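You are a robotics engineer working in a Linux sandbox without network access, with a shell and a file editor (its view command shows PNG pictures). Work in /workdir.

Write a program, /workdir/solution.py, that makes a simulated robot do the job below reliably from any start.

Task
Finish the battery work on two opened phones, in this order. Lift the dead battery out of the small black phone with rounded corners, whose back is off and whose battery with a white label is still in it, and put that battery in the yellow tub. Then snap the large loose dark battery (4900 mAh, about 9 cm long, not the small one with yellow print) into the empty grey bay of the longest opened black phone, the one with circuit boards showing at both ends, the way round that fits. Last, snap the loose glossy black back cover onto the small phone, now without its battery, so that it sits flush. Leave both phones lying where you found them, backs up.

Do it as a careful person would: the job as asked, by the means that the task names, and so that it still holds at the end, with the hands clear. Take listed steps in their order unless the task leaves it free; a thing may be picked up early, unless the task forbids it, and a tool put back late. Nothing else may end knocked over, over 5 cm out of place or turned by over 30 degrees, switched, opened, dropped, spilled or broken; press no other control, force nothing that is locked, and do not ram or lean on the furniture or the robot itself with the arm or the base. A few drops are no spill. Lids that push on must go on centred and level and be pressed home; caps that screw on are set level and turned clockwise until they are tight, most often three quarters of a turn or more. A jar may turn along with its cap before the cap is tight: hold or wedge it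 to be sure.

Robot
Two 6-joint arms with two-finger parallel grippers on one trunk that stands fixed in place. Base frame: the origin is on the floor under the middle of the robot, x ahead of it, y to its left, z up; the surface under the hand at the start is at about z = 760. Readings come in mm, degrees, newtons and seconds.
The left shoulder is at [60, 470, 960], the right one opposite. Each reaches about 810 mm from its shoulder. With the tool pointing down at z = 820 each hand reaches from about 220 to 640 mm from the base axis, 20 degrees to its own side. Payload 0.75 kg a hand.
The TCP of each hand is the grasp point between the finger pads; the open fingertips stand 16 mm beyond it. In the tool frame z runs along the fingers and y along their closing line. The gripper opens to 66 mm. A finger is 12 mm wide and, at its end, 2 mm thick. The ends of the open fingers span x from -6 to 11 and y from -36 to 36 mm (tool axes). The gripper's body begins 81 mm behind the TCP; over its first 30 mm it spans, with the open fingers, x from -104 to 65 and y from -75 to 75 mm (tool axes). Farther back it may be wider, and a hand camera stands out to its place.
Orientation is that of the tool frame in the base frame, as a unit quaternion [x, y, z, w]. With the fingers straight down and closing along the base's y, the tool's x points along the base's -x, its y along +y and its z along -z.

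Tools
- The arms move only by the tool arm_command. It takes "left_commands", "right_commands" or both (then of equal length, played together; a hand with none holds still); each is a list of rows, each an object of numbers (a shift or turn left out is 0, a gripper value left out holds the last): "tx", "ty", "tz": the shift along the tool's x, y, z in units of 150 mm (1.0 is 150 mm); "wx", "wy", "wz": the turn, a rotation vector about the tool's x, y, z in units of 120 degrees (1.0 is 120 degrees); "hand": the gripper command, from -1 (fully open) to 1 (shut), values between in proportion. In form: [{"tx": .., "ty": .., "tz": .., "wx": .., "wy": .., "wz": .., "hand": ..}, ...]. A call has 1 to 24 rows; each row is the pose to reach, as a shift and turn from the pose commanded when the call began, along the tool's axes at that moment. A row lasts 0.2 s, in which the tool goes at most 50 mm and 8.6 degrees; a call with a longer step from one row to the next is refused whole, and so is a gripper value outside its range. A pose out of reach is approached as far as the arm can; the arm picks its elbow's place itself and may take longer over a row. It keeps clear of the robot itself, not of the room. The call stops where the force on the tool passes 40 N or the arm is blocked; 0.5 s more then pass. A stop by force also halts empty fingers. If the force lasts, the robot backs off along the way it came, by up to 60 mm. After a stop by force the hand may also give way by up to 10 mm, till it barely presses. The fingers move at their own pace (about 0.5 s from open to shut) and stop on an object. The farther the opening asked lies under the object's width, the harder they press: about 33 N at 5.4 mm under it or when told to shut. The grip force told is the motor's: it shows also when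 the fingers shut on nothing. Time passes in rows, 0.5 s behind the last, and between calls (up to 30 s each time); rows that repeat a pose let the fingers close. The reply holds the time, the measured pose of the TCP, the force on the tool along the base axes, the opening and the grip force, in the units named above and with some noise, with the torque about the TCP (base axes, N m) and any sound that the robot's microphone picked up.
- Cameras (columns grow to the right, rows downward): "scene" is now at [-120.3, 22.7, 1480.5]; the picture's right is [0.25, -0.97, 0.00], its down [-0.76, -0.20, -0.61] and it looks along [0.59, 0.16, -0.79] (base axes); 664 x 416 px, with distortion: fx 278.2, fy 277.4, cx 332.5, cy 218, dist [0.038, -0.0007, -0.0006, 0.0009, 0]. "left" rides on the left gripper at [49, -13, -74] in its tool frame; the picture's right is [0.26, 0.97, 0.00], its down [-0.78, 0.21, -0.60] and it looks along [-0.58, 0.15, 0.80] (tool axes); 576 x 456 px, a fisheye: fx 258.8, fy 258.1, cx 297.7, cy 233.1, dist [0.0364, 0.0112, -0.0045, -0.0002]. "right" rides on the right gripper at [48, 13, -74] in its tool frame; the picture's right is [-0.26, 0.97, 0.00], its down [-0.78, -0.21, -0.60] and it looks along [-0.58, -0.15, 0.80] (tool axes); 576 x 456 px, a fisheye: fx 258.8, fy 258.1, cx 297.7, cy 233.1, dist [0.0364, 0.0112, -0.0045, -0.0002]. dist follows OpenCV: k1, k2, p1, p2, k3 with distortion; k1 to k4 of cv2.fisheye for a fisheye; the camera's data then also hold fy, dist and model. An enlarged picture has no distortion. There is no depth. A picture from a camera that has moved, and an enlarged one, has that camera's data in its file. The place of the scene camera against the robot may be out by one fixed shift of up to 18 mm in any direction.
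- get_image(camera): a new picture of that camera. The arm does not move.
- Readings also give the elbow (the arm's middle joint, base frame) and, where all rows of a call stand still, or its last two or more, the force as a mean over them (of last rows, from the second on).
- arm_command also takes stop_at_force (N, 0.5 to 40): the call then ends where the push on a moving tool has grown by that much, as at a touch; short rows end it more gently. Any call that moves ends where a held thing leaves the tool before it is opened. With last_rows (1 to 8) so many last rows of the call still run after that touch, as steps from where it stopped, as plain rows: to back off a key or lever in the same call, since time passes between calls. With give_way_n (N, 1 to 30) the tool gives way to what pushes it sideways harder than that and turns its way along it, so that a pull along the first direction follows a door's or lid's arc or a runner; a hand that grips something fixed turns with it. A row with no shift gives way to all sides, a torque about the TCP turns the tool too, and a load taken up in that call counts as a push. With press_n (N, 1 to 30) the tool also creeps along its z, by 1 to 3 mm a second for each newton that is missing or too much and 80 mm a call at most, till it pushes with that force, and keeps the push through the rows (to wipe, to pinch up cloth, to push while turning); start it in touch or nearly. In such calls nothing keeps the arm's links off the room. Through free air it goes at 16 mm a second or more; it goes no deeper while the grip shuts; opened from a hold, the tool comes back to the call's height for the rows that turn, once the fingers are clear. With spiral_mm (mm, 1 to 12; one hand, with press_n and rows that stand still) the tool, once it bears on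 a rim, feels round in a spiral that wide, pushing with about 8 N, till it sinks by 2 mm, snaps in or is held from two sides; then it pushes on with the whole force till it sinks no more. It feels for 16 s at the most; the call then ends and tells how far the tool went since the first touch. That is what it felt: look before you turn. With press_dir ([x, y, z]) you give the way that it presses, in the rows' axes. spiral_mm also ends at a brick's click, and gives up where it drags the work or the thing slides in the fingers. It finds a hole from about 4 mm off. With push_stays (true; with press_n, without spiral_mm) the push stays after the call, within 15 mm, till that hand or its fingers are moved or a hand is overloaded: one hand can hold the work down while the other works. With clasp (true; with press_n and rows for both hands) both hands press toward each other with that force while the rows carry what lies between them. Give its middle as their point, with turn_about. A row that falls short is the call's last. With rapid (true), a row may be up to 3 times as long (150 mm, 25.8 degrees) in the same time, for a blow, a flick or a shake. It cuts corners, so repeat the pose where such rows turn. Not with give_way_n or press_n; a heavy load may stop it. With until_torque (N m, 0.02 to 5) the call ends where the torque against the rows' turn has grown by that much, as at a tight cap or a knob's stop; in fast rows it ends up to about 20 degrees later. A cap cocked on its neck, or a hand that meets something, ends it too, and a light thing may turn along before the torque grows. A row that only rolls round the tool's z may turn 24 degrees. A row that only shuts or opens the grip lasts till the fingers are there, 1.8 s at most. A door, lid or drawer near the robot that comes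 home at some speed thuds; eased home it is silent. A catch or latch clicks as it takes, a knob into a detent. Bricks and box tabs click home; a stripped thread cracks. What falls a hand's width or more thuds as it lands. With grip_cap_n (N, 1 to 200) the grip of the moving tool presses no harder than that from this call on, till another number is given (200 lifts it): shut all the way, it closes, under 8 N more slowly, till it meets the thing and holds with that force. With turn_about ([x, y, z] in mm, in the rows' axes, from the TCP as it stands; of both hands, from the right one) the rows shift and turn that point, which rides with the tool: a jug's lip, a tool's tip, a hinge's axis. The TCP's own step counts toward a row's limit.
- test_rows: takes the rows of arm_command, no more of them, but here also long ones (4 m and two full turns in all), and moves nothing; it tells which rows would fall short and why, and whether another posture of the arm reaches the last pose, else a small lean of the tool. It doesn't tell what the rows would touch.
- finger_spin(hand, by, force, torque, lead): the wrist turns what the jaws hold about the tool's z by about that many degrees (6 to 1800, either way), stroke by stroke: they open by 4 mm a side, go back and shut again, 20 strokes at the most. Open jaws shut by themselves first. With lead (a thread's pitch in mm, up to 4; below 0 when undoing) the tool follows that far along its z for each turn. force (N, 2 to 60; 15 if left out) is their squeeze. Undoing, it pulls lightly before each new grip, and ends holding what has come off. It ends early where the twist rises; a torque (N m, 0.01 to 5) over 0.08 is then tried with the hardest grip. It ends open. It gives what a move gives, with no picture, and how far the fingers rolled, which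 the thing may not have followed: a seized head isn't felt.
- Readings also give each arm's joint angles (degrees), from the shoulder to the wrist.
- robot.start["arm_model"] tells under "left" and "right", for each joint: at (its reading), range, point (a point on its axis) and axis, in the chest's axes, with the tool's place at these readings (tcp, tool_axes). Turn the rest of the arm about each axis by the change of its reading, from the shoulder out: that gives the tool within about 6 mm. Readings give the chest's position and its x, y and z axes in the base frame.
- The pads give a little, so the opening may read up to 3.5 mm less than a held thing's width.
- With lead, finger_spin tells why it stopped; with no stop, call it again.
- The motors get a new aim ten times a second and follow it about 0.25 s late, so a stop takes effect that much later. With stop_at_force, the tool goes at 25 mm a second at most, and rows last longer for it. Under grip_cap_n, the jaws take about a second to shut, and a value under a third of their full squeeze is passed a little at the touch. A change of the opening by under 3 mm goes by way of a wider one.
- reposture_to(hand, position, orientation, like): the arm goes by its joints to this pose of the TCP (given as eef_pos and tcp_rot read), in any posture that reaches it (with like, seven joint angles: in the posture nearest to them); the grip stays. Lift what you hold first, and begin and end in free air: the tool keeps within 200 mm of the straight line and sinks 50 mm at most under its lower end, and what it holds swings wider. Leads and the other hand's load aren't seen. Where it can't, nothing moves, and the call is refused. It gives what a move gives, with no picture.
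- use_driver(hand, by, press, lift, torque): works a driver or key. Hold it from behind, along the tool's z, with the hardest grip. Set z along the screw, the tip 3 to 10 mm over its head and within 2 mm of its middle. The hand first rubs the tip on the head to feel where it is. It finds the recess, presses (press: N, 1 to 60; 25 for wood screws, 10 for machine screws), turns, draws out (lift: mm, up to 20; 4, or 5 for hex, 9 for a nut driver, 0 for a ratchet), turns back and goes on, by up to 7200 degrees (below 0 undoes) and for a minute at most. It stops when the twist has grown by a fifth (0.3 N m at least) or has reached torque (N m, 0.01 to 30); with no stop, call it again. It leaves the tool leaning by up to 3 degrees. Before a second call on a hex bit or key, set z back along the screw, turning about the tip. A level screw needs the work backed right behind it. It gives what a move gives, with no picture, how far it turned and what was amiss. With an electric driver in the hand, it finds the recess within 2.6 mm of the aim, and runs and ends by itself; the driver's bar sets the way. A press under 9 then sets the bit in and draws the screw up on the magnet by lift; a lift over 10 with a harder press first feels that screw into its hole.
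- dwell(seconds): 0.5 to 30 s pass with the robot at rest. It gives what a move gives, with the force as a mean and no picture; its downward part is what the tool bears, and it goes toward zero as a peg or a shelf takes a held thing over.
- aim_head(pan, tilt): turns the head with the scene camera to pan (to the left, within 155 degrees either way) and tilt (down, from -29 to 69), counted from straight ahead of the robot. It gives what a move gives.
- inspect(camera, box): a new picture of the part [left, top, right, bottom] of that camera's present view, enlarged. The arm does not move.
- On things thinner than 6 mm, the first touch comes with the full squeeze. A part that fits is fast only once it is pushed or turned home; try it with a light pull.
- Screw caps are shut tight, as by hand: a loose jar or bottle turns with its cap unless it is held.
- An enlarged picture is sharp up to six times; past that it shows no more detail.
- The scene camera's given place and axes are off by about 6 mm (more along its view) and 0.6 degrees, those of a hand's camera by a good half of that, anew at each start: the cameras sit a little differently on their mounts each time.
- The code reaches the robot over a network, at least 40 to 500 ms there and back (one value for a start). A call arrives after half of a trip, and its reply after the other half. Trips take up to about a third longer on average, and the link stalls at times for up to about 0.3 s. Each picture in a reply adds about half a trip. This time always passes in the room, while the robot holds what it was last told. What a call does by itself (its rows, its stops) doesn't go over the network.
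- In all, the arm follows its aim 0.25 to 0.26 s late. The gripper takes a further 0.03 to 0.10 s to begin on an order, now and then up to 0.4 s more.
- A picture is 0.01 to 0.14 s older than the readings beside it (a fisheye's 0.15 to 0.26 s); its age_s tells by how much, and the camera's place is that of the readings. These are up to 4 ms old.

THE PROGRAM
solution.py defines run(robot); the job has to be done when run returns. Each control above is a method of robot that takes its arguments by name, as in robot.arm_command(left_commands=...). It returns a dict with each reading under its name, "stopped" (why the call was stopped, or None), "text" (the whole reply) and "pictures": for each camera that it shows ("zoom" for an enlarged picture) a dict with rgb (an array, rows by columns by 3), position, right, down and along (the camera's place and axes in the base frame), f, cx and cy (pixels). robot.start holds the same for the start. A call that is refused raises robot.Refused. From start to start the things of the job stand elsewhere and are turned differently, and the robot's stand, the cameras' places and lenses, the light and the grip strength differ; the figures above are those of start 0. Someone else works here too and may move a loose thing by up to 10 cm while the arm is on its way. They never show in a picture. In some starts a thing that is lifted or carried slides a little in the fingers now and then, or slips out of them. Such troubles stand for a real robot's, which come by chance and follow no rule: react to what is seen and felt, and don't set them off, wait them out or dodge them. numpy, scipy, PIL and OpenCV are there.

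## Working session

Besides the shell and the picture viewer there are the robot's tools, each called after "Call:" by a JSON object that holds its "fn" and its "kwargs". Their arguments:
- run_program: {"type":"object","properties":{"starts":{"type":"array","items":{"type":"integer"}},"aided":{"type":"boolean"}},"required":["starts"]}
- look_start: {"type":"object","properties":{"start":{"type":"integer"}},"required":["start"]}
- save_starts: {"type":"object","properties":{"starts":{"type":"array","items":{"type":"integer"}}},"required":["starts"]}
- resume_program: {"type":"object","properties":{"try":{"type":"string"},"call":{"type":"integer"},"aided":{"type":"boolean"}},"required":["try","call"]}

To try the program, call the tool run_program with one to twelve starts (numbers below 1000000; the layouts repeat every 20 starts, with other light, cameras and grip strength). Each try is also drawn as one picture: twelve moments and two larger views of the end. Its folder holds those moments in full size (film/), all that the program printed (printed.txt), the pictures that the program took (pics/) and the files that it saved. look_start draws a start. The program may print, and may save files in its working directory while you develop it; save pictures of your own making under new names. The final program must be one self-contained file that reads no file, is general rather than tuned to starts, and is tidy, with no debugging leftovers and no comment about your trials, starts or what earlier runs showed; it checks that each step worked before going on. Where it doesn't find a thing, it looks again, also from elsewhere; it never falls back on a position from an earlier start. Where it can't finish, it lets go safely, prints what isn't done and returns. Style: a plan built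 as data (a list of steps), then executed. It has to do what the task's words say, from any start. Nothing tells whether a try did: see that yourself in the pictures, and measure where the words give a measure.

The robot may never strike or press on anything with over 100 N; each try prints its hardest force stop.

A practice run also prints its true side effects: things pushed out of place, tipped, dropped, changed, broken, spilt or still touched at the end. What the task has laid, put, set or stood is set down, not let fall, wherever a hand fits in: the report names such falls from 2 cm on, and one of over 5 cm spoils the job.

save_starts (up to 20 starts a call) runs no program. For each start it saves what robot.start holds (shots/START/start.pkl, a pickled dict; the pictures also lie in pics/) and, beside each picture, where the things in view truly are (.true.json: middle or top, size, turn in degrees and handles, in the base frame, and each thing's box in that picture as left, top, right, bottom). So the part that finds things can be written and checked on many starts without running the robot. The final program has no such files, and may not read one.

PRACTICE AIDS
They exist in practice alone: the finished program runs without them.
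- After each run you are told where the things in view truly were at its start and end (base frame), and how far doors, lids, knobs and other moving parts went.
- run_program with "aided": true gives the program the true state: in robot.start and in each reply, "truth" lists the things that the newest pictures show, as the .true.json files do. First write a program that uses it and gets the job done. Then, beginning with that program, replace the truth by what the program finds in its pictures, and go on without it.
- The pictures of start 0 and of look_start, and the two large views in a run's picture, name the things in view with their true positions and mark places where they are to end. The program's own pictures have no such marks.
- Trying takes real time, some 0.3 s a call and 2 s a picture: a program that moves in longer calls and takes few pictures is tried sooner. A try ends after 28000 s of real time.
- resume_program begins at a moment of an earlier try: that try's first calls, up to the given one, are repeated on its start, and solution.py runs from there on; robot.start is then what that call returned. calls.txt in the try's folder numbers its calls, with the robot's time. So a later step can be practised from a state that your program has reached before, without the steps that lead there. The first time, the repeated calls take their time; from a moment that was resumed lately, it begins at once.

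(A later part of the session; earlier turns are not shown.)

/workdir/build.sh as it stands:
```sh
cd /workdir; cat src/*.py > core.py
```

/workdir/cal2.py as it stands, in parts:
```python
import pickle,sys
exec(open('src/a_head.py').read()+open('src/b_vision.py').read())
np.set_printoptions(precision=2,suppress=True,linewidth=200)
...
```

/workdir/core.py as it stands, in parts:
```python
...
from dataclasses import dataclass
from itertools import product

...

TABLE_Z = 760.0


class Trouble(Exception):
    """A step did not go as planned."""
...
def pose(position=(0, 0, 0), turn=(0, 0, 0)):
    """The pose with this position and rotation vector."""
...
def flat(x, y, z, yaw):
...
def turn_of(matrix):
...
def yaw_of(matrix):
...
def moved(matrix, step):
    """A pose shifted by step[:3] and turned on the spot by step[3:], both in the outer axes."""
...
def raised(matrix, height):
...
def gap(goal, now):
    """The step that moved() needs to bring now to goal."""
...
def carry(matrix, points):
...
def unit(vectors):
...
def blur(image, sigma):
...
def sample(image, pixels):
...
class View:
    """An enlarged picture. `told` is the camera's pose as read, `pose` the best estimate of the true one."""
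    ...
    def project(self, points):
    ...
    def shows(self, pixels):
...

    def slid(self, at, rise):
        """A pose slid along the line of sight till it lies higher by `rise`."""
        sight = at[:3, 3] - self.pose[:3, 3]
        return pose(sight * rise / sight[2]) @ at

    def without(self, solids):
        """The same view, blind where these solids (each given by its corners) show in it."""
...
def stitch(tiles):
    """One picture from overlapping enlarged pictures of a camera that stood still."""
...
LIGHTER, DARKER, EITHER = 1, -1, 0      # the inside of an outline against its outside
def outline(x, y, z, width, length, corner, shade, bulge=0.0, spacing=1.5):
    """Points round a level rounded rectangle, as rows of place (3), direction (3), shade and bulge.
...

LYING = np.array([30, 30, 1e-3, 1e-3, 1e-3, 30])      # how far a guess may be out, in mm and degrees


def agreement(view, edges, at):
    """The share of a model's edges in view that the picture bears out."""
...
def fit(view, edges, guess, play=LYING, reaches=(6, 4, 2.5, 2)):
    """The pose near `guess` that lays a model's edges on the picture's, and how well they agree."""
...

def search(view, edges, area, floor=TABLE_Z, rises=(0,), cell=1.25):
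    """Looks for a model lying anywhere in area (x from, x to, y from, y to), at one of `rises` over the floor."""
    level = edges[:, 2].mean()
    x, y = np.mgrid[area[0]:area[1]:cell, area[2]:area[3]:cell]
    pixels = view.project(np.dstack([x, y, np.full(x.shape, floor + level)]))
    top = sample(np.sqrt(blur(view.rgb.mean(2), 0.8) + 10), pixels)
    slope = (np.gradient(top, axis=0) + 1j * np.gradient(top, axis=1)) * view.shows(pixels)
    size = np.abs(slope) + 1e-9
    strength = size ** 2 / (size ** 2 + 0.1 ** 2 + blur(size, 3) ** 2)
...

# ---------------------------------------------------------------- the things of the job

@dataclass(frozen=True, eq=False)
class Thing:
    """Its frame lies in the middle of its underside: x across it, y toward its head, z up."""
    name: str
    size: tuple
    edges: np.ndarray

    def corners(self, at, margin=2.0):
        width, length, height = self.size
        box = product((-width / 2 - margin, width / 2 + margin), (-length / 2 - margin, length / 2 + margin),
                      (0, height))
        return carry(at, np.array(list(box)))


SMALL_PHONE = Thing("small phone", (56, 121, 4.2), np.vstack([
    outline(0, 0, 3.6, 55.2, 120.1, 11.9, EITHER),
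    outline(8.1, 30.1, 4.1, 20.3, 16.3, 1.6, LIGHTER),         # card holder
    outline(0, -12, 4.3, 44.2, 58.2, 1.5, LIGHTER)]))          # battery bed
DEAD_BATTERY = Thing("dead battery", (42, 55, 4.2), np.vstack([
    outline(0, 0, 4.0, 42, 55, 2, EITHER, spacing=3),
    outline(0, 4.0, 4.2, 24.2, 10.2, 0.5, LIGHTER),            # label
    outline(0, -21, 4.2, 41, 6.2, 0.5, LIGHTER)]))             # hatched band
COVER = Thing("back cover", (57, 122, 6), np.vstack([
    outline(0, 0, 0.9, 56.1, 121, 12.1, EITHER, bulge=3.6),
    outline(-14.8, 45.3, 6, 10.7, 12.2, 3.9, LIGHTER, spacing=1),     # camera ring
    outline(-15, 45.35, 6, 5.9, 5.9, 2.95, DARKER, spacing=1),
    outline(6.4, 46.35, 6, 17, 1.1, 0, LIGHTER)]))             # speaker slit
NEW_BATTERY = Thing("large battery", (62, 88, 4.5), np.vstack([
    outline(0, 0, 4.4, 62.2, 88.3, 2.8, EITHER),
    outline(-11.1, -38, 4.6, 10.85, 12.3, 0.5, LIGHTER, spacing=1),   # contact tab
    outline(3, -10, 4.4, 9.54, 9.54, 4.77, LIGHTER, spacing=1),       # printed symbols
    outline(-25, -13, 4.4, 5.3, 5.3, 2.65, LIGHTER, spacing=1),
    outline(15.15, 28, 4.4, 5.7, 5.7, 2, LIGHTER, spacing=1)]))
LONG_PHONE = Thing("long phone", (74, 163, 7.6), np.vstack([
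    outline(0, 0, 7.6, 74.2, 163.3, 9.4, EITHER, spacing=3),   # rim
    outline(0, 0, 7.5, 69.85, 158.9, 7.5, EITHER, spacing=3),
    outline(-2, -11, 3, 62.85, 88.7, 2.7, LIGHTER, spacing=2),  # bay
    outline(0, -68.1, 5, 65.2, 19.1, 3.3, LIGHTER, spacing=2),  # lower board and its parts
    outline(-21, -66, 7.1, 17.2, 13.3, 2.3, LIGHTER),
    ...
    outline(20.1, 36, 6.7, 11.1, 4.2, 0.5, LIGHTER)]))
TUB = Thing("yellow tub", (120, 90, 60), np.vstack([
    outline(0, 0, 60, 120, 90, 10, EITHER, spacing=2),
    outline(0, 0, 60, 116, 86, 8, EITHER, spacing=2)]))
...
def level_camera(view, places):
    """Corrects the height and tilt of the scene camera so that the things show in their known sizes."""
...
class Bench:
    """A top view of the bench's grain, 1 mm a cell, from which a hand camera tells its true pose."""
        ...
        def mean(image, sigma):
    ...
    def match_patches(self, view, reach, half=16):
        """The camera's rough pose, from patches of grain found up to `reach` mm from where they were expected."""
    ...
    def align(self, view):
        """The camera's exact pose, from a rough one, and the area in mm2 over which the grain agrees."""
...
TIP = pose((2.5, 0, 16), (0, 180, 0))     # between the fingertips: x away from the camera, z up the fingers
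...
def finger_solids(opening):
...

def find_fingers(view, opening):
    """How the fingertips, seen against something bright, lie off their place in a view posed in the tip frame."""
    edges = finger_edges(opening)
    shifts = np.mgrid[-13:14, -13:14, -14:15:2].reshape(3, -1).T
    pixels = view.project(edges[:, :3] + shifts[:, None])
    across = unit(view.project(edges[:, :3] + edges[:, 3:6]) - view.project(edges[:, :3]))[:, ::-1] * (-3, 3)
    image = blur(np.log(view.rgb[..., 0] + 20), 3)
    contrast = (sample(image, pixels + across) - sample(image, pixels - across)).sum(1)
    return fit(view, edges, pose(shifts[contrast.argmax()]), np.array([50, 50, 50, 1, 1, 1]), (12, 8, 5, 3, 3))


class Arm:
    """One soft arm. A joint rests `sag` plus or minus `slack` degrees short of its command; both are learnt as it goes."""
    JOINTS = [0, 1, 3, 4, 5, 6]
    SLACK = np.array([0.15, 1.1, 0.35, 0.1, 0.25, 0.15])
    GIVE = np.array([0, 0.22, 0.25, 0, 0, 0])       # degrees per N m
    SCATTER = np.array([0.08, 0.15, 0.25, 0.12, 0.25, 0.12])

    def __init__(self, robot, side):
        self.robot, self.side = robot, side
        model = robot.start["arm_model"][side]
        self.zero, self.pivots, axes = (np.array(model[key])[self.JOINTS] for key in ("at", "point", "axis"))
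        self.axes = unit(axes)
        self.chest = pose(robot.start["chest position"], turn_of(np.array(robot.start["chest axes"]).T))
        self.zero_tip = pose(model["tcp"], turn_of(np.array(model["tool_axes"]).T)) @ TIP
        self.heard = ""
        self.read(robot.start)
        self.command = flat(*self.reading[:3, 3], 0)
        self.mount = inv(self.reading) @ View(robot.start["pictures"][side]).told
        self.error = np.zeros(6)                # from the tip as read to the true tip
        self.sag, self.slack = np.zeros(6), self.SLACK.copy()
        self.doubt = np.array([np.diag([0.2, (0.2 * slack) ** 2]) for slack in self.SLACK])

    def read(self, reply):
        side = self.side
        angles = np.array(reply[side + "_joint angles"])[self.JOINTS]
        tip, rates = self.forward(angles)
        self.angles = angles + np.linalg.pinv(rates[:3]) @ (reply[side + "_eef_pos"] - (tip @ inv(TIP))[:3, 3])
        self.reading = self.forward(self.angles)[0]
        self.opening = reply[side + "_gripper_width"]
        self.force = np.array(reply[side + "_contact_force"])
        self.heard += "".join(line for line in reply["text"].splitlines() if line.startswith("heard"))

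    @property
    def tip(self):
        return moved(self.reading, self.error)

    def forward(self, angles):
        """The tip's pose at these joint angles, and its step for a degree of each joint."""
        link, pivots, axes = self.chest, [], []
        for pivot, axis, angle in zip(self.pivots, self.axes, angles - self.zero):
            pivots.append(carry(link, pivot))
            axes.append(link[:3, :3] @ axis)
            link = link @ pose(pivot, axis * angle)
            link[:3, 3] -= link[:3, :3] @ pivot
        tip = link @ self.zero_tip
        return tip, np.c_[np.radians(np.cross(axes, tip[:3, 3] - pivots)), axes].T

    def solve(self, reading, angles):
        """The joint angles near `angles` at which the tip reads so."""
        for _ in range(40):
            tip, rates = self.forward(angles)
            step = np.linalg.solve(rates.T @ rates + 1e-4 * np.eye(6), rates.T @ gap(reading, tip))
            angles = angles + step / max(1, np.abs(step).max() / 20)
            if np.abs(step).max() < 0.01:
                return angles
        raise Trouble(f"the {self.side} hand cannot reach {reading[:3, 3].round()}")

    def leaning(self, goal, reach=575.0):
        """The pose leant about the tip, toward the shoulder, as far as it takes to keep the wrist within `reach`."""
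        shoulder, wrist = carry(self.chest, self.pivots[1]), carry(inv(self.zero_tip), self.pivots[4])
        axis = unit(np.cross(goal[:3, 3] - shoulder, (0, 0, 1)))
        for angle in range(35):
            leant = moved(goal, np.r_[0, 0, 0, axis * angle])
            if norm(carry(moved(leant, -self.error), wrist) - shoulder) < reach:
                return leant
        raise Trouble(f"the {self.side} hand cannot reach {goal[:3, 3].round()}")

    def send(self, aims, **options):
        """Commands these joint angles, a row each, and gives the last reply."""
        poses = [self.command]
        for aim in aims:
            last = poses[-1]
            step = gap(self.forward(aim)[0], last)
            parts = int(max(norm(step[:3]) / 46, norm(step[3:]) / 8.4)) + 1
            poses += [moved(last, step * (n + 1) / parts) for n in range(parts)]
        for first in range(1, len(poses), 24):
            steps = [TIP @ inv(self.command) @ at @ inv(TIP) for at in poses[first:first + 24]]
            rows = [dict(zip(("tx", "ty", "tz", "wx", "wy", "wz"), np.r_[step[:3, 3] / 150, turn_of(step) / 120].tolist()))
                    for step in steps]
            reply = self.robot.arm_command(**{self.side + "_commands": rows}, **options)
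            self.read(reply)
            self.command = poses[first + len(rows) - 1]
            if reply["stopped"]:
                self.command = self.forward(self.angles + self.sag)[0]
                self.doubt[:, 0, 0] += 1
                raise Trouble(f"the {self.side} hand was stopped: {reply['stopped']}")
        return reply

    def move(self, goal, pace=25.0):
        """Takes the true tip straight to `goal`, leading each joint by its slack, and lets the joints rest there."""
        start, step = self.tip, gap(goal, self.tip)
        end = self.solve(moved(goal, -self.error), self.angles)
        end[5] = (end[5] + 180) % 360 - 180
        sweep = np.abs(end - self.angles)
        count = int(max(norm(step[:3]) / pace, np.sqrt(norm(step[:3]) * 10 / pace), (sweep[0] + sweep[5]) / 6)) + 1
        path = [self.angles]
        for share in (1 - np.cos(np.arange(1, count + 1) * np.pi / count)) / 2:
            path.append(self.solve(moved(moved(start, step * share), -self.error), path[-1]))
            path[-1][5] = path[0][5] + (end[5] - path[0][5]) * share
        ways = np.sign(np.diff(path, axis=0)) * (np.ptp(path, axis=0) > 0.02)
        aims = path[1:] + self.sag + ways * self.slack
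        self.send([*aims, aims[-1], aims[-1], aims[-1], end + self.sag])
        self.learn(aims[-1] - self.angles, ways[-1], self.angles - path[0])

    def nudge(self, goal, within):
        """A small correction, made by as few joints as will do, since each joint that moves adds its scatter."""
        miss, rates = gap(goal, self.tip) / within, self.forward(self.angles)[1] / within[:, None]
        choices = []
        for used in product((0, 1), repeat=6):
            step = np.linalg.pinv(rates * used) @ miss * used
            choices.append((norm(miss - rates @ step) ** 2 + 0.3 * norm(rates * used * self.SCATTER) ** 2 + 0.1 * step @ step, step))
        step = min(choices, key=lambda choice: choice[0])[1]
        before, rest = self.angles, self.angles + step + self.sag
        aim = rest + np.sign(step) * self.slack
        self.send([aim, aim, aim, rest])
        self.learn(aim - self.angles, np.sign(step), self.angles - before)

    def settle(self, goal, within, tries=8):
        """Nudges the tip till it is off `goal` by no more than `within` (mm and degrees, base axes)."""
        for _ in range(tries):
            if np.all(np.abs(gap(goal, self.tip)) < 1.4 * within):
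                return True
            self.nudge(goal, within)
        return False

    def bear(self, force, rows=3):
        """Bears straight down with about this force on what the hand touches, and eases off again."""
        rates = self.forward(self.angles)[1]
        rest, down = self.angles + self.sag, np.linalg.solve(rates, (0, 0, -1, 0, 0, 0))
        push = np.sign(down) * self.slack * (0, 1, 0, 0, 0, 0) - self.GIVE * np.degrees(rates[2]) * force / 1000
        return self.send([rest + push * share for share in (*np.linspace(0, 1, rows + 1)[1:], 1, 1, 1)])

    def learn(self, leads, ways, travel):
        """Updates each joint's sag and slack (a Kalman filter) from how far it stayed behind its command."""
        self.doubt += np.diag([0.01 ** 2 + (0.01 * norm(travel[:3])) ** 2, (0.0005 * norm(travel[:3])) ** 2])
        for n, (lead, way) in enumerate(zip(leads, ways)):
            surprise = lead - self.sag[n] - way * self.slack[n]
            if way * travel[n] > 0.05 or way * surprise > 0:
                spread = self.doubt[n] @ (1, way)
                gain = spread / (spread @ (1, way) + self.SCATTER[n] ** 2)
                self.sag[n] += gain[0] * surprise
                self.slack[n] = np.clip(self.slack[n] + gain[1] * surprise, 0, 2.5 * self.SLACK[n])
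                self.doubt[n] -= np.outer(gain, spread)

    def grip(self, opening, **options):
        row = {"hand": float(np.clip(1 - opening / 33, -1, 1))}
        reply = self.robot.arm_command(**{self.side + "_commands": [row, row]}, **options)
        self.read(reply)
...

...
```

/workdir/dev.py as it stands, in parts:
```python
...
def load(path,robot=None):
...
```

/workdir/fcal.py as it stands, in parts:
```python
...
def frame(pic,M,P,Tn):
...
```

View /workdir/v/a.png

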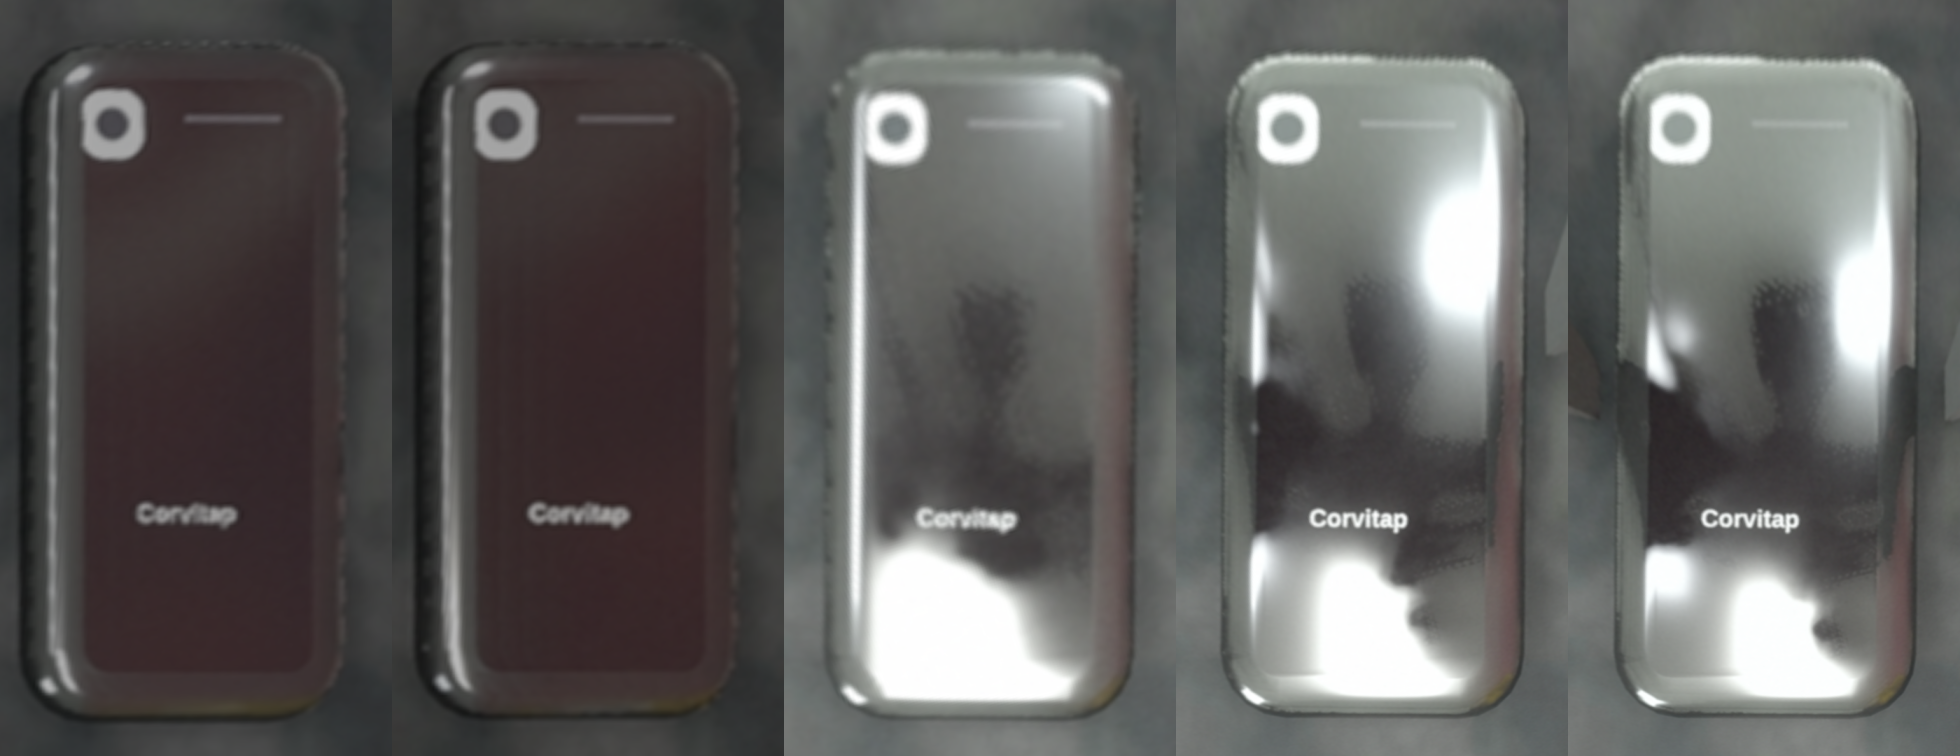

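```bash
cd /workdir && python3 - <<'E'
import re
p='src/b_vision.py';s=open(p).read()
s=s.replace('''    def slid(self, at, rise):
        """A pose slid along the line of sight till it lies higher by `rise`."""
        sight = at[:3, 3] - self.pose[:3, 3]
        return pose(sight * rise / sight[2]) @ at
''','''    def laid(self, at, height):
        """A pose laid level and slid along the line of sight till it lies at this height over the bench."""
        sight = at[:3, 3] - self.pose[:3, 3]
        return flat(*(at[:3, 3] + sight * (TABLE_Z + height - at[2, 3]) / sight[2]), yaw_of(at))

    def posed(self, at):
        other = copy(self)
        other.pose = at
        return other
''')
a=s.index('def search(');
s=s[:a]+'''def search(view, edges, area, cell=1.25):
    """The likeliest poses of a model that lies anywhere in `area` (x from, x to, y from, y to)."""
    level = edges[:, 2].mean()
    x, y = np.mgrid[area[0]:area[1]:cell, area[2]:area[3]:cell]
    pixels = view.project(np.dstack([x, y, np.full(x.shape, TABLE_Z + level)]))
    top = sample(np.sqrt(blur(view.rgb.mean(2), 0.8) + 10), pixels)
    slope = (np.gradient(top, axis=0) + 1j * np.gradient(top, axis=1)) * view.shows(pixels)
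    size = np.abs(slope) + 1e-9
    strength = size ** 2 / (size ** 2 + 0.1 ** 2 + blur(size, 3) ** 2)
    shape = [fft.next_fast_len(n + 40) for n in top.shape]
    soft = np.exp(-2 * np.pi ** 2 * np.add.outer(fft.fftfreq(shape[0]) ** 2, fft.fftfreq(shape[1]) ** 2) * 0.7)
    spectra = [(fft.fft2(strength * (slope / size) ** n, shape) * soft).astype(np.complex64) for n in (1, 2)]
    sight = np.array([x.mean(), y.mean(), TABLE_Z]) - view.pose[:3, 3]
    best, best_yaw = np.zeros(top.shape, np.float32), np.zeros(top.shape)
    for yaw in range(0, 360, 3):
        turn = flat(0, 0, -level, yaw)
        points, inward = carry(turn, edges[:, :3]), edges[:, 3:6] @ turn[:3, :3].T @ (1j, -1, 0)
        cells = tuple((np.round((points[:, :2] - points[:, 2:] * sight[:2] / sight[2]) / cell).astype(int) % shape).T)
        total = 0
        for spectrum, value in zip(spectra, (2 * inward * edges[:, 6], inward ** 2 * (edges[:, 6] == EITHER))):
            stamp = np.zeros(shape, np.complex64)
            np.add.at(stamp, cells, value)
            total = total + spectrum * fft.fft2(stamp).conj()
        score = fft.ifft2(total).real[:top.shape[0], :top.shape[1]]
        best_yaw[score > best] = yaw
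        best = np.maximum(best, score)
    peaks = np.argsort(-best * (best == cv2.dilate(best, np.ones((5, 5)))), axis=None)[:16]
    return [flat(x.flat[i], y.flat[i], TABLE_Z, best_yaw.flat[i]) for i in peaks]


def best_of(fits):
    return max(fits, key=lambda found: found[1])
'''
s=s.replace('''LYING = np.array([30, 30, 1e-3, 1e-3, 1e-3, 30])      # how far a guess may be out, in mm and degrees
''','''LYING = np.array([30, 30, 1e-3, 1e-3, 1e-3, 30])      # how far a guess may be out, in mm and degrees
PROPPED = np.full(6, 30)
PINCHED = np.array([5, 0.1, 1, 0.2, 5, 0.2])
''')
open(p,'w').write(s)

p='src/c_things.py';s=open(p).read()
a=s.index('SMALL_PHONE = ')
s='''# ---------------------------------------------------------------- the things of the job

@dataclass(frozen=True, eq=False)
class Thing:
    """Its frame lies in the middle of its underside: x across it, y toward its head, z up."""
    name: str
    size: tuple
    heights: tuple      # over the bench, at which it may lie level
    edges: np.ndarray

    def corners(self, at, margin=0.0):
        width, length, height = self.size
        box = product((-width / 2 - margin, width / 2 + margin), (-length / 2 - margin, length / 2 + margin),
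                      (0, height))
        return carry(at, np.array(list(box)))

    def footprint(self, at):
        return carry(at, outline(0, 0, 0, *self.size[:2], 0, EITHER, spacing=8)[:, :3])

    def beside(self, at, points):
        """How far the points lie outside it, seen from above."""
        beyond = np.abs(carry(inv(at), points)[..., :2]) - np.array(self.size[:2]) / 2
        return norm(beyond.clip(0), axis=-1) + beyond.max(-1).clip(max=0)

    def distance(self, at, points, inside=False):
        """How near the points come to it, or to its wall from the inside; less than zero if they strike it."""
        beside = -self.beside(at, points) - 3 if inside else self.beside(at, points)
        beyond = np.c_[beside, points[:, 2] - at[2, 3] - self.size[2]]
        return (norm(beyond.clip(0), axis=1) + beyond.max(1).clip(max=0)).min()

    def lying(self, view, guesses, heights=None):
        """The level pose near one of the guesses that suits the view best, and how well."""
        return best_of(fit(view, self.edges, view.laid(guess, height))
                       for guess in guesses for height in heights or self.heights)


'''+s[a:]
s=s.replace('(56, 121, 4.2), ','(56, 121, 4.2), (0,), ').replace('(42, 55, 4.2), ','(42, 55, 4.2), (4.2, 2, 0), ').replace('(57, 122, 6), ','(57, 122, 6), (0, 4.7), ').replace('(62, 88, 4.5), ','(62, 88, 4.5), (0, 3, 4, 7.6), ').replace('(74, 163, 7.6), ','(74, 163, 7.6), (0,), ').replace('(120, 90, 60), ','(120, 90, 60), (0,), ')
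s=s.replace('''    outline(0, 0, 0.9, 56.1, 121, 12.1, EITHER, bulge=3.6),
    outline(-14.8, 45.3, 6, 10.7, 12.2, 3.9, LIGHTER, spacing=1),     # camera ring
    outline(-15, 45.35, 6, 5.9, 5.9, 2.95, DARKER, spacing=1),
    outline(6.4, 46.35, 6, 17, 1.1, 0, LIGHTER)]))             # speaker slit
''','''    outline(0, 0, 0.9, 56.1, 121, 12.1, EITHER, bulge=3.6, spacing=2.5),
    outline(-14.85, 44.95, 6, 10.7, 12.2, 3.9, LIGHTER, spacing=0.8),     # camera ring
    outline(-15, 45, 6, 5.9, 5.9, 2.95, DARKER, spacing=0.7),
    outline(6.4, 46, 6, 17, 1.1, 0, LIGHTER),                  # speaker slit
    outline(-2, -24.85, 6, 17.6, 2.5, 0, LIGHTER, spacing=0.8)]))     # maker's name
''')
open(p,'w').write(s)

p='src/e_arm.py';s=open(p).read()
s=s.replace('''def find_fingers(''','''def hand_points(opening):
    """Points on the outside of the fingers, their rail, the camera and the motor, in the tip frame."""
    z, heights = np.arange(0, 91, 4), (0, 30, 50, 65)
    outer = opening / 2 + np.interp(z, heights, (1.6, 15, 22, 25))
    fingers = [np.c_[np.interp(z, heights, x), outer * side, z]
               for x in ((-5, -11, -15, -23), (5, 16, 23, 30)) for side in (1, -1)]
    body = [outline(x, 0, height, width, length, 0, EITHER, spacing=10)[:, :3]
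            for x, height, width, length in ((0, 90, 50, 150), (-47, 84, 24, 60), (90, 110, 50, 70))]
    return np.vstack(fingers + body)


def find_fingers(''')
a=s.index('class Arm:')
s=s[:a]+'''class Arm:
    """One soft arm. A joint rests `sag` plus or minus `slack` degrees short of its command; it learns both."""
    JOINTS = [0, 1, 3, 4, 5, 6]
    SLACK = np.array([0.15, 1.1, 0.35, 0.1, 0.25, 0.15])
    GIVE = np.array([0, 0.22, 0.25, 0, 0, 0])       # degrees per N m
    SCATTER = np.array([0.08, 0.15, 0.25, 0.12, 0.25, 0.12])
    CLOSE = np.array([0.5, 0.5, 1.5, 0.7, 0.7, 0.5])   # mm and degrees
    REACH = 575.0                                   # from the shoulder to the wrist

    def __init__(self, robot, side):
        self.robot, self.side = robot, side
        model = robot.start["arm_model"][side]
        self.zero, self.limits, self.pivots, axes = (np.array(model[key])[self.JOINTS]
                                                     for key in ("at", "range", "point", "axis"))
        self.axes = unit(axes)
        self.chest = pose(robot.start["chest position"], turn_of(np.array(robot.start["chest axes"]).T))
        self.shoulder = carry(self.chest, self.pivots[1])
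        self.zero_tip = pose(model["tcp"], turn_of(np.array(model["tool_axes"]).T)) @ TIP
        self.sound = ""                         # the last one heard
        self.read(robot.start)
        self.command = flat(*self.reading[:3, 3], 0)
        self.mount = inv(self.reading) @ View(robot.start["pictures"][side]).told
        self.error = np.zeros(6)                # from the tip as read to the true tip
        self.sag, self.slack = np.zeros(6), self.SLACK.copy()
        self.doubt = np.array([np.diag([0.2, (0.2 * slack) ** 2]) for slack in self.SLACK])
        self.load = self.hold = None            # the thing held and its pose in the tip frame

    def read(self, reply):
        side = self.side
        angles = np.array(reply[side + "_joint angles"])[self.JOINTS]
        tip, rates = self.forward(angles)
        self.angles = angles + np.linalg.pinv(rates[:3]) @ (reply[side + "_eef_pos"] - (tip @ inv(TIP))[:3, 3])
        self.reading = self.forward(self.angles)[0]
        self.opening = reply[side + "_gripper_width"]
        self.sound = reply.get("heard") or self.sound

    @property
    def tip(self):
        return moved(self.reading, self.error)

    def forward(self, angles):
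        """The tip's pose at these joint angles, and its step for a degree of each joint."""
        link, pivots, axes = self.chest, [], []
        for pivot, axis, angle in zip(self.pivots, self.axes, angles - self.zero):
            pivots.append(carry(link, pivot))
            axes.append(link[:3, :3] @ axis)
            link = link @ pose(pivot, axis * angle)
            link[:3, 3] -= link[:3, :3] @ pivot
        tip = link @ self.zero_tip
        return tip, np.c_[np.radians(np.cross(axes, tip[:3, 3] - pivots)), axes].T

    def solve(self, goal, angles):
        """The joint angles near `angles` that bring the true tip to `goal`."""
        reading = moved(goal, -self.error)
        for _ in range(40):
            tip, rates = self.forward(angles)
            step = np.linalg.solve(rates.T @ rates + 1e-4 * np.eye(6), rates.T @ gap(reading, tip))
            angles = angles + step / max(1, np.abs(step).max() / 20)
            if np.abs(step).max() < 0.01:
                return np.r_[angles[:5], (angles[5] + 180) % 360 - 180]
        raise Trouble(f"the {self.side} hand cannot reach {goal[:3, 3].round()}")

    def stretch(self, goal):
        wrist = carry(moved(goal, -self.error) @ inv(self.zero_tip), self.pivots[4])
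        return norm(wrist - self.shoulder)

    def reaches(self, goal, spare=12):
        """Whether the tip gets to `goal` with every joint that many degrees from its stops."""
        if self.stretch(goal) > self.REACH:
            return False
        try:
            angles = self.solve(goal, self.angles)
        except Trouble:
            return False
        return bool(np.all((angles > self.limits[:, 0] + spare) & (angles < self.limits[:, 1] - spare)))

    def leaning(self, goal):
        """The pose leant about the tip, toward the shoulder, as far as it takes to bring the wrist within reach."""
        axis = unit(np.cross(goal[:3, 3] - self.shoulder, (0, 0, 1)))
        for angle in range(32):
            leant = moved(goal, np.r_[0, 0, 0, axis * angle])
            if self.stretch(leant) < self.REACH:
                break
        return leant

    def path(self, goal, angles, pace=25.0):
        """Joint angles, a row each, on the straight way from `angles` to `goal`, starting and ending gently."""
        start, end = moved(self.forward(angles)[0], self.error), self.solve(goal, angles)
        if np.any(end != end.clip(*self.limits.T)):
            raise Trouble(f"the {self.side} hand cannot turn to {goal[:3, 3].round()}")
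        sweep, step = end - angles, gap(goal, start)
        upright = np.cross(start[:3, 2], goal[:3, 2])
        step[3:] = unit(upright) * np.degrees(np.arcsin(norm(upright)))
        length = norm(step[:3]) / pace
        count = int(max(length, np.sqrt(10 * length), norm(step[3:]) / 4, (abs(sweep[0]) + abs(sweep[5])) / 6)) + 1
        rows, last = [], angles
        for share in (1 - np.cos(np.arange(1, count + 1) * np.pi / count)) / 2:
            last = self.solve(moved(start, step * share), last)
            rows.append(np.r_[last[:5], angles[5] + sweep[5] * share])
        return rows

    def call(self, rows):
        reply = self.robot.arm_command(**{self.side + "_commands": rows})
        self.read(reply)
        if reply["stopped"]:
            self.command = self.reading
            self.doubt[:, 0, 0] += 0.1
            raise Trouble(reply["stopped"])

    def send(self, aims):
        """Commands these joint angles, a row each."""
        poses = [self.command]
        for aim in aims:
            last = poses[-1]
            step = gap(self.forward(aim)[0], last)
            parts = int(max(norm(step[:3]) / 46, norm(step[3:]) / 8.4)) + 1
            poses += [moved(last, step * (n + 1) / parts) for n in range(parts)]
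        for first in range(1, len(poses), 24):
            steps = [TIP @ inv(self.command) @ at @ inv(TIP) for at in poses[first:first + 24]]
            numbers = [np.r_[step[:3, 3] / 150, turn_of(step) / 120].tolist() for step in steps]
            self.call([dict(zip(("tx", "ty", "tz", "wx", "wy", "wz"), row)) for row in numbers])
            self.command = poses[first + len(steps) - 1]

    def move(self, goal, free=True):
        """Takes the true tip straight to `goal`, leading each joint by its slack, and lets the joints rest there."""
        path = [self.angles, *self.path(goal, self.angles)]
        ways = np.sign(np.diff(path, axis=0)) * (np.ptp(path, axis=0) > 0.02)
        aims = path[1:] + self.sag + ways * self.slack
        self.send([*aims, aims[-1], aims[-1], aims[-1], path[-1] + self.sag])
        if free:
            self.learn(aims[-1] - self.angles, ways[-1], self.angles - path[0])

    def nudge(self, goal):
        """A small correction, made by as few joints as will do, since each joint that moves adds its scatter."""
        miss, rates = gap(goal, self.tip) / self.CLOSE, self.forward(self.angles)[1] / self.CLOSE[:, None]
        choices = []
        for used in product((0, 1), repeat=6):
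            step = np.linalg.pinv(rates * used) @ miss * used
            cost = norm(miss - rates @ step) ** 2 + 0.3 * norm(rates * used * self.SCATTER) ** 2 + 0.1 * step @ step
            choices.append((step, -cost))
        step = best_of(choices)[0]
        before, rest = self.angles, self.angles + step + self.sag
        aim = rest + np.sign(step) * self.slack
        self.send([aim, aim, aim, rest])
        self.learn(aim - self.angles, np.sign(step), self.angles - before)

    def hover(self, goal):
        """Goes to `goal` and nudges the tip till it is close."""
        self.move(goal)
        for tries in range(8):
            if np.all(np.abs(gap(goal, self.tip)) < (1.3 + 0.1 * tries) * self.CLOSE):
                return
            self.nudge(goal)

    def lower(self, goal):
        """Goes down to `goal`, or till the hand or its load rests on something."""
        for depth in (1.5, 2, 3):
            before = self.tip[2, 3]
            self.move(raised(goal, -depth), free=False)
            if self.tip[2, 3] < goal[2, 3] + 1.3 or self.tip[2, 3] > before - 0.4:
                return

    def bear(self, force):
        """Bears straight down with about this force on what the hand touches, and eases off again."""
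        rates = self.forward(self.angles)[1]
        rest, down = self.angles + self.sag, np.linalg.solve(rates, (0, 0, -1, 0, 0, 0))
        push = np.sign(down) * self.slack * (0, 1, 0, 0, 0, 0) - self.GIVE * np.degrees(rates[2]) * force / 1000
        self.send([rest + push * share for share in (0.33, 0.67, 1, 1, 1, 1, 0)])

    def learn(self, leads, ways, travel):
        """Updates each joint's sag and slack (a Kalman filter) from how far it stayed behind its command."""
        self.doubt += np.diag([0.01 ** 2 + (0.01 * norm(travel[:3])) ** 2, (0.0005 * norm(travel[:3])) ** 2])
        for n, (lead, way) in enumerate(zip(leads, ways)):
            surprise = lead - self.sag[n] - way * self.slack[n]
            if way * travel[n] > 0.05 or way * surprise > 0:
                spread = self.doubt[n] @ (1, way)
                gain = spread / (spread @ (1, way) + self.SCATTER[n] ** 2)
                self.sag[n] += gain[0] * surprise
                self.slack[n] = np.clip(self.slack[n] + gain[1] * surprise, 0, 2.5 * self.SLACK[n])
                self.doubt[n] -= np.outer(gain, spread)

    def grip(self, opening):
        self.call([{"hand": float(np.clip(1 - opening / 33, -1, 1))}] * 2)


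'''
open(p,'w').write(s)
E
cat > src/f_work.py <<'E'
# ---------------------------------------------------------------- looking and moving

AREA = (130, 660, -560, 400)                        # where things are sought: x from, x to, y from, y to
GAZES = [(-4, 54), (6, 54), (-14, 54), (-4, 47)]    # the head's pan and tilt
HAND_BOX = {"left": [140, 10, 470, 310], "right": [125, 10, 455, 310]}
SURE, FAIR = 0.75, 0.58                             # shares of a thing's edges that a picture bears out


def around(at, radius=170):
    return at[0, 3] - radius, at[0, 3] + radius, at[1, 3] - radius, at[1, 3] + radius


class Cell:
    """The robot at its bench, and what it knows of the things there."""

    def __init__(self, robot):
        self.robot = robot
        self.arms = [Arm(robot, "left"), Arm(robot, "right")]
        self.things = [TUB, DEAD_BATTERY, LONG_PHONE, SMALL_PHONE, NEW_BATTERY, COVER]
        self.places = {}                    # where each was last seen or left
        self.lost = set(self.things)
        self.gazes = cycle(GAZES)
        self.head_error = self.bench = self.middle = None

    def others(self, *these):
        """The things on the bench but these, with their places."""
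        these += tuple(arm.load for arm in self.arms)
        return [(thing, at) for thing, at in self.places.items() if thing not in these]

    def solids(self, *these):
        return [thing.corners(at, 3) for thing, at in self.others(*these)]

    def in_tub(self, at):
        return TUB in self.places and TUB.beside(self.places[TUB], at[:3, 3]) < 0

    def uncovered(self, view, thing):
        """The view, blind where what stands higher may hide a thing."""
        own = self.places.get(thing, flat(0, 0, TABLE_Z, 0))
        return view.without([other.corners(at, 1) for other, at in self.others(thing, *self.lost)
                             if at[2, 3] > own[2, 3] + 2.5 and thing is not TUB or other is TUB and not self.in_tub(own)])

    def locate(self, view, thing, area=None):
        """Notes where the view shows a thing: near its last place, or else anywhere in `area`. Tells if it does."""
        view, found = self.uncovered(view, thing), (None, 0)
        if thing in self.places:
            found = self.resting(view, thing, [self.places[thing]])
        for part in (view.without(self.solids(thing)), view) if area else ():
            if found[1] < SURE:
                found = best_of([found, self.resting(view, thing, search(part, thing.edges, area))])
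        if found[1] >= FAIR:
            self.places[thing] = found[0]
            self.lost.discard(thing)
        return found[1] >= FAIR

    def resting(self, view, thing, guesses):
        """The best pose near the guesses: level, or tilted where it lies partly on another thing."""
        at, score = thing.lying(view, guesses)
        if len(thing.heights) > 1 and any(other.beside(place, thing.footprint(at)).min() < 2
                                          for other, place in self.others(thing)):
            tilted = fit(view, thing.edges, at, PROPPED, (8, 6, 4, 3, 2, 2))
            if tilted[1] > score + 0.12 and -1 < tilted[0][2, 3] - TABLE_Z < 25:
                return tilted
        return at, score

    def panorama(self):
        """A sharp picture of the whole bench from the scene camera, which looks another way each time."""
        pan, tilt = next(self.gazes)
        self.robot.aim_head(pan=pan, tilt=tilt)
        whole = self.robot.get_image(camera="scene")["pictures"]["scene"]
        size = np.array(whole["rgb"].shape[1::-1]) * whole["f"] / 1500
        tiles = []
        for place in product((-0.85, 0, 0.85), (-0.42, 0.42)):
            middle = (whole["cx"], whole["cy"]) + size * place
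            box = np.r_[middle - size / 2, middle + size / 2].round().astype(int).tolist()
            tiles.append(self.robot.inspect(camera="scene", box=box)["pictures"]["zoom"])
        return View(stitch(tiles))

    def survey(self):
        """Finds the things from the head, and maps the bench between them."""
        view = self.panorama()
        if self.head_error is None:
            self.calibrate_head(view)
        view.pose = moved(view.told, self.head_error)
        for thing in self.things:
            self.locate(view, thing, AREA)
        self.bench = Bench(view.without(self.solids()))

    def calibrate_head(self, view):
        """Finds the scene camera's true height and tilt from the things that it plainly shows."""
        rough = {thing: thing.lying(view, search(view, thing.edges, AREA), range(-24, 25, 12))
                 for thing in (TUB, LONG_PHONE, SMALL_PHONE, NEW_BATTERY)}
        plain = {thing: at for thing, (at, score) in rough.items() if score > FAIR}
        if len(plain) < 3:
            raise Trouble("the scene camera shows too few of the things")
        rise = np.mean([at[2, 3] for at in plain.values()]) - TABLE_Z
        view.pose = raised(view.pose, -rise)
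        self.places = level_camera(view, {thing: view.laid(raised(at, -rise), 0) for thing, at in plain.items()})
        self.head_error = gap(view.pose, view.told)
        self.middle = flat(min(at[0, 3] for at in self.places.values()), 0, TABLE_Z, 0)

    def calibrate_hand(self, arm):
        """Finds how a hand's camera truly sits, from the fingertips in its picture."""
        arm.grip(40)
        for lean in (21, 28, 15, 36):
            self.park(arm, lean)
            view = View(self.robot.inspect(camera=arm.side, box=[190, 110, 406, 300])["pictures"]["zoom"])
            at, score = find_fingers(view.posed(arm.mount), arm.opening)
            if score > SURE:
                arm.mount = inv(at) @ arm.mount
                return
        raise Trouble(f"the {arm.side} camera does not show its fingertips")

    def look(self, arm):
        """A picture from a hand. It tells where the hand truly is, and how its load lies in the fingers."""
        view = View(self.robot.inspect(camera=arm.side, box=HAND_BOX[arm.side])["pictures"]["zoom"])
        view = view.posed(arm.mount).without(finger_solids(arm.opening))
        if arm.load:
            arm.hold = self.measure_hold(view, arm)
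            view = view.without([arm.load.corners(arm.hold, 1.5)])
        view.pose = arm.tip @ arm.mount
        solids = self.solids()
        for reach in (25, 60):
            rough = view
            for distance in (reach, 8):
                rough = view.posed(self.bench.match_patches(rough.without(solids), distance))
            exact, area = self.bench.align(rough.without(solids))
            if area > 1500:
                arm.error = gap(exact @ inv(arm.mount), arm.reading)
                return view.posed(exact)
        return view

    @staticmethod
    def measure_hold(view, arm):
        found = fit(view, arm.load.edges, arm.hold, PINCHED)
        if found[1] < SURE:
            slips = product((0, -4, 4, -8, 8, -14, 14), [0], (0, -2), [0], (0, -6, 6, -12, 12, -20, 20), [0])
            found = best_of(fit(view, arm.load.edges, moved(arm.hold, np.array(slip)), PINCHED, (8, 6, 4, 3, 2))
                            for slip in slips)
        if found[1] < 0.5 or arm.opening < 35:
            raise Trouble(f"the {arm.load.name} has slipped in the fingers")
        return found[0]

    def see(self, arm, thing):
        """Measures a thing with a hand's camera, and tells if it still lies about where it was thought to."""
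        expected = self.places[thing]
        if not self.locate(self.look(arm), thing, around(expected)):
            self.lost.add(thing)
            raise Trouble(f"the {thing.name} does not show where it was")
        return norm(gap(self.places[thing], expected)) < 6

    def find(self, *things):
        """Surveys the bench, and has the hand cameras go over it for what the head does not see."""
        self.survey()
        for arm in self.arms:
            for y, x in product((320, 170, 20), (0, 130)):
                goal = arm.leaning(flat(self.middle[0, 3] + x, np.copysign(y, arm.shoulder[1]), TABLE_Z + 150, 0))
                if self.lost.intersection(things) and arm.reaches(goal):
                    arm.move(goal)
                    view = self.look(arm)
                    for thing in self.lost.intersection(things):
                        self.locate(view, thing, around(goal, 220))
            self.park(arm)
        for thing in self.lost.intersection(things):
            raise Trouble(f"the {thing.name} is not to be seen")

    def clearance(self, points, *ignored):
        return min(thing.distance(at, points) for thing, at in self.others(*ignored))

    @staticmethod
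    def bulk(arm):
        """Points on the outside of a hand and its load, in the tip frame."""
        points = hand_points(arm.opening)
        return np.vstack([points, arm.load.footprint(arm.hold)]) if arm.load else points

    def travel(self, arm, goal):
        """Goes to `goal` clear of the things: straight, else round them, else over them."""
        start, bulk = arm.tip, self.bulk(arm)
        wanted = min(10, *(self.clearance(carry(end, bulk)) - 1 for end in (start, goal)))
        rows = arm.path(goal, arm.angles)
        midway = moved(arm.forward(rows[len(rows) // 2])[0], arm.error)
        aside = unit(np.cross(gap(goal, start)[:3], (0, 0, 1)))

        def over(z):
            return [raised(end, z - end[2, 3]) for end in (start, goal) if end[2, 3] < z - 3] + [goal]

        def room(route):
            path = [arm.angles]
            try:
                for stop in route:
                    path += arm.path(stop, path[-1], pace=12)
            except Trouble:
                return -np.inf
            return self.clearance(np.vstack([carry(moved(arm.forward(row)[0], arm.error), bulk) for row in path]))

        routes = [[goal], over(max(start[2, 3], goal[2, 3])),
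                  *([pose(aside * side) @ midway, goal] for side in (40, -40, 80, -80)), over(TABLE_Z + 85)]
        for stop in next((route for route in routes if room(route) >= wanted), routes[-1]):
            arm.move(stop)

    def park(self, arm, lean=21):
        """Takes a hand straight up, then aside, out of the head's view of the bench."""
        goal = pose((330, np.copysign(390, arm.shoulder[1]), TABLE_Z + 280), (0, -lean, 0))
        if arm.tip[2, 3] < TABLE_Z + 80:
            arm.move(raised(arm.tip, TABLE_Z + 95 - arm.tip[2, 3]))
        step = gap(goal, arm.tip)
        if norm(step[:3]) > 40 or norm(step[3:]) > 4:
            arm.move(goal)


E
cat > src/g_steps.py <<'E'
# ---------------------------------------------------------------- handling

CARRY = 24          # how high things are carried over what they lay on or go onto


def grasps(thing):
    """The ways to grip a thing across its sides, as tip poses in its frame, each with its width and awkwardness."""
    for yaw, pitch, share in product((90, -90, 0, 180), range(-30, 31, 10), (0, -0.15, 0.15, -0.3, 0.3)):
        width, length = thing.size[:2] if yaw % 180 else thing.size[1::-1]
        if width < 63:
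            at = flat(0, 0, 0, yaw) @ pose((share * length, 0, abs(pitch) / 12), (0, pitch, 0))
            yield at, width, abs(pitch) + 30 * abs(share) + width - thing.size[0]


def choose_grasp(cell, arms, job):
    """The hand, grasp and width that leave most room where the part lies and where it goes."""
    place, options = cell.places[job.part], []
    under = [thing for thing, at in cell.others(job.part) if at[2, 3] + thing.size[2] < place[2, 3] + 3.5]
    for grasp, width, cost in grasps(job.part):
        points, start = hand_points(min(width + 11, 66)), place @ grasp
        cost += 5 * max(7 - cell.clearance(carry(start, points), job.part, *under), 0) + abs(yaw_of(start)) / 90
        for arm in arms:
            end = job.seat(cell) @ grasp
            if job.base is TUB:
                end, crowding = arm.leaning(pose(end[:3, 3], turn_of(start))), 0
            else:
                crowding = 5 * max(7 - cell.clearance(carry(end, points), job.part, job.base), 0)
            beyond = arm.stretch(end) > arm.REACH
            options.append((cost + crowding + 500 * beyond + arm.stretch(start) / 100, arm, grasp, width, end))
    for _, arm, grasp, width, end in sorted(options, key=lambda option: option[0]):
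        if arm.reaches(place @ grasp) and (arm.stretch(end) > arm.REACH or arm.reaches(end)):
            return arm, grasp, width, arm.stretch(end) <= arm.REACH
    raise Trouble(f"the {job.part.name} is out of reach")


def pick(cell, job):
    """Grips the part and lifts it off. Gives the arm that holds it."""
    part, arms = job.part, cell.arms
    for height in (105, 26, 26, 26):
        arm, grasp, width, all_the_way = choose_grasp(cell, arms, job)
        arms = [arm]
        if abs(arm.opening - min(width + 11, 66)) > 1:
            arm.grip(width + 11)
        cell.travel(arm, arm.leaning(raised(cell.places[part] @ grasp, height)))
        if cell.see(arm, part) and height < 100:
            break
    for allowed in (1.6, 1.6, 2, 2.5):
        arm.hover(raised(cell.places[part] @ grasp, part.size[2] + 5))
        arm.lower(cell.places[part] @ grasp)
        if not cell.see(arm, part):
            raise Trouble(f"the {part.name} has moved")
        if gap(arm.tip, cell.places[part] @ grasp)[2] < allowed:
            break
    else:
        raise Trouble(f"the fingers do not get down beside the {part.name}")
    arm.grip(0)
    if not -4 < arm.opening - width < 2:
        arm.grip(width + 11)
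        raise Trouble(f"the fingers did not close on the {part.name}")
    hold = inv(arm.tip) @ cell.places[part]
    arm.load, arm.hold = part, pose((hold[0, 3], 0, hold[2, 3]), turn_of(inv(grasp)))
    if part is DEAD_BATTERY and norm(gap(cell.places[part], cell.places[SMALL_PHONE] @ BATTERY_BED)) < 6:
        lever_out(cell, arm)
    else:
        arm.move(raised(arm.tip, CARRY))
    if not all_the_way:
        set_down(cell, arm, cell.middle)
        raise Trouble(f"the {part.name} is laid down for the other hand")
    return arm


def lever_out(cell, arm):
    """Tips the gripped battery till the phone's head bears on the bench and the catch lets go, then lifts it."""
    start, bed = arm.tip, arm.tip @ arm.hold
    arm.move(bed @ pose((0, 0, 7), (-10, 0, 0)) @ inv(arm.hold), free=False)
    for force in (2, 4, 7):
        if "pop" not in arm.sound:
            arm.bear(force)
    arm.move(raised(start, 15))
    arm.move(bed @ pose((0, -30 * np.sign(arm.hold[0, 1]), CARRY)) @ inv(arm.hold))
    if not cell.locate(cell.look(arm), SMALL_PHONE, around(bed, 100)):
        arm.hover(raised(start, 8))
        arm.lower(start)
        release(cell, arm, bed)
        raise Trouble("the small phone came up with its battery")


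def release(cell, arm, place):
    """Opens the fingers just enough; the load is expected to come to rest at `place`."""
    cell.places[arm.load], arm.load = place, None
    arm.grip(arm.opening + 7)


def lowered(arm, goal, z):
    """The pose under `goal` at which the hand or its load first touches a floor at this height."""
    points = np.vstack([hand_points(arm.opening), arm.load.corners(arm.hold)])
    return raised(goal, z - carry(goal, points)[:, 2].min())


def set_down(cell, arm, near):
    """Lays a hand's load on the free part of the bench that is nearest to `near`."""
    yaw, bulk = yaw_of(arm.tip @ arm.hold), cell.bulk(arm)
    spots = [flat(near[0, 3] + x, near[1, 3] + y, TABLE_Z, yaw) for x, y in product(range(-160, 161, 20), repeat=2)
             if near[0, 3] + x > min(cell.middle[0, 3], near[0, 3]) - 25]

    def cost(spot):
        return norm(gap(spot, near)[:2]) + 20 * max(12 - cell.clearance(carry(spot @ inv(arm.hold), bulk)), 0)

    for spot in sorted(spots, key=cost):
        goal = spot @ inv(arm.hold)
        if arm.reaches(goal, spare=3):
            cell.travel(arm, raised(goal, CARRY + 5))
            arm.move(lowered(arm, goal, TABLE_Z + 10))
            arm.lower(lowered(arm, goal, TABLE_Z))
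            return release(cell, arm, spot)
    raise Trouble(f"there is no room to lay the {arm.load.name} down")


def clear_hands(cell):
    """Lays down what a hand still holds, notes where a load was lost, and parks both hands."""
    for arm in cell.arms:
        if arm.load:
            arm.grip(0)
            if arm.opening < 3:
                last = arm.tip @ arm.hold
                cell.places[arm.load], arm.load = flat(*last[:2, 3], TABLE_Z, yaw_of(last)), None
            else:
                set_down(cell, arm, cell.places[arm.load])
        cell.park(arm)


def pose_in_tub(cell, arm):
    """The tip pose that rests the load on the tub's floor with the hand farthest from its walls."""
    tub, options = cell.places[TUB], []
    bulk = np.vstack([hand_points(arm.opening + 7), arm.load.corners(arm.hold)])
    for yaw in range(0, 360, 15):
        centred = lowered(arm, arm.leaning(tub @ flat(0, 0, 80, yaw) @ inv(arm.hold)), TABLE_Z + 2)
        if arm.reaches(centred):
            sweep = abs(arm.solve(centred, arm.angles)[5] - arm.angles[5])
            for x, y in product(range(-18, 19, 3), repeat=2):
                goal = pose((x, y, 0)) @ centred
                room = TUB.distance(tub, carry(goal, bulk), inside=True)
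                options.append((goal, room - sweep / 50 - max(arm.stretch(raised(goal, 80)) - arm.REACH, 0) / 5))
    if not options:
        raise Trouble("the tub is out of reach")
    return best_of(options)[0]


def vantage(cell, arm, view, base, goal):
    """A pose near `goal` from which the hand's camera sees most of `base` past the load."""
    points, bulk, options = carry(cell.places[base], base.edges[:, :3]), cell.bulk(arm), []
    for distance, angle in product((30, 50, 70), range(0, 360, 30)):
        spot = pose(carry(flat(0, 0, CARRY, angle), np.array([distance, 0, 0]))) @ goal
        camera = view.posed(spot @ arm.mount)
        share = camera.shows(camera.project(points)).mean()
        crowding = max(15 - cell.clearance(carry(spot, bulk), base), 0) + max(arm.stretch(spot) - arm.REACH, 0)
        options.append((spot, min(share, 0.6) - distance / 1000 - crowding / 20))
    ranked = sorted(options, key=lambda option: -option[1])
    return next((spot for spot, _ in ranked if arm.reaches(spot, spare=3)), raised(goal, CARRY))


def lay_on_seat(cell, arm, job):
    """Brings the held part down on its seat, again if it lands off the middle, and lets go."""
    def goal():
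        seat = job.seat(cell)
        return raised(seat, TABLE_Z + job.base.size[2] - seat[2, 3]) @ inv(arm.hold)

    view = cell.look(arm)
    for _ in range(3):
        cell.travel(arm, vantage(cell, arm, view, job.base, goal()))
        if cell.see(arm, job.base):
            break
    cell.travel(arm, raised(goal(), 16))
    cell.locate(cell.look(arm), job.base)
    drift = np.zeros(3)
    for allowed in (0.9, 1, 1.1, 1.3, 1.5, 2):
        arm.hover(pose((0, 0, 6) - drift) @ goal())
        arm.lower(pose(-drift) @ goal())
        cell.locate(cell.look(arm), job.base)
        miss = gap(arm.tip @ arm.hold, job.seat(cell))
        if "snap" in arm.sound or max(norm(miss[:2]), abs(miss[5])) < allowed:
            release(cell, arm, job.seat(cell))
            return arm.move(raised(arm.tip, 22))
        drift[:2] += 0.3 * miss[:2].clip(-2, 2)
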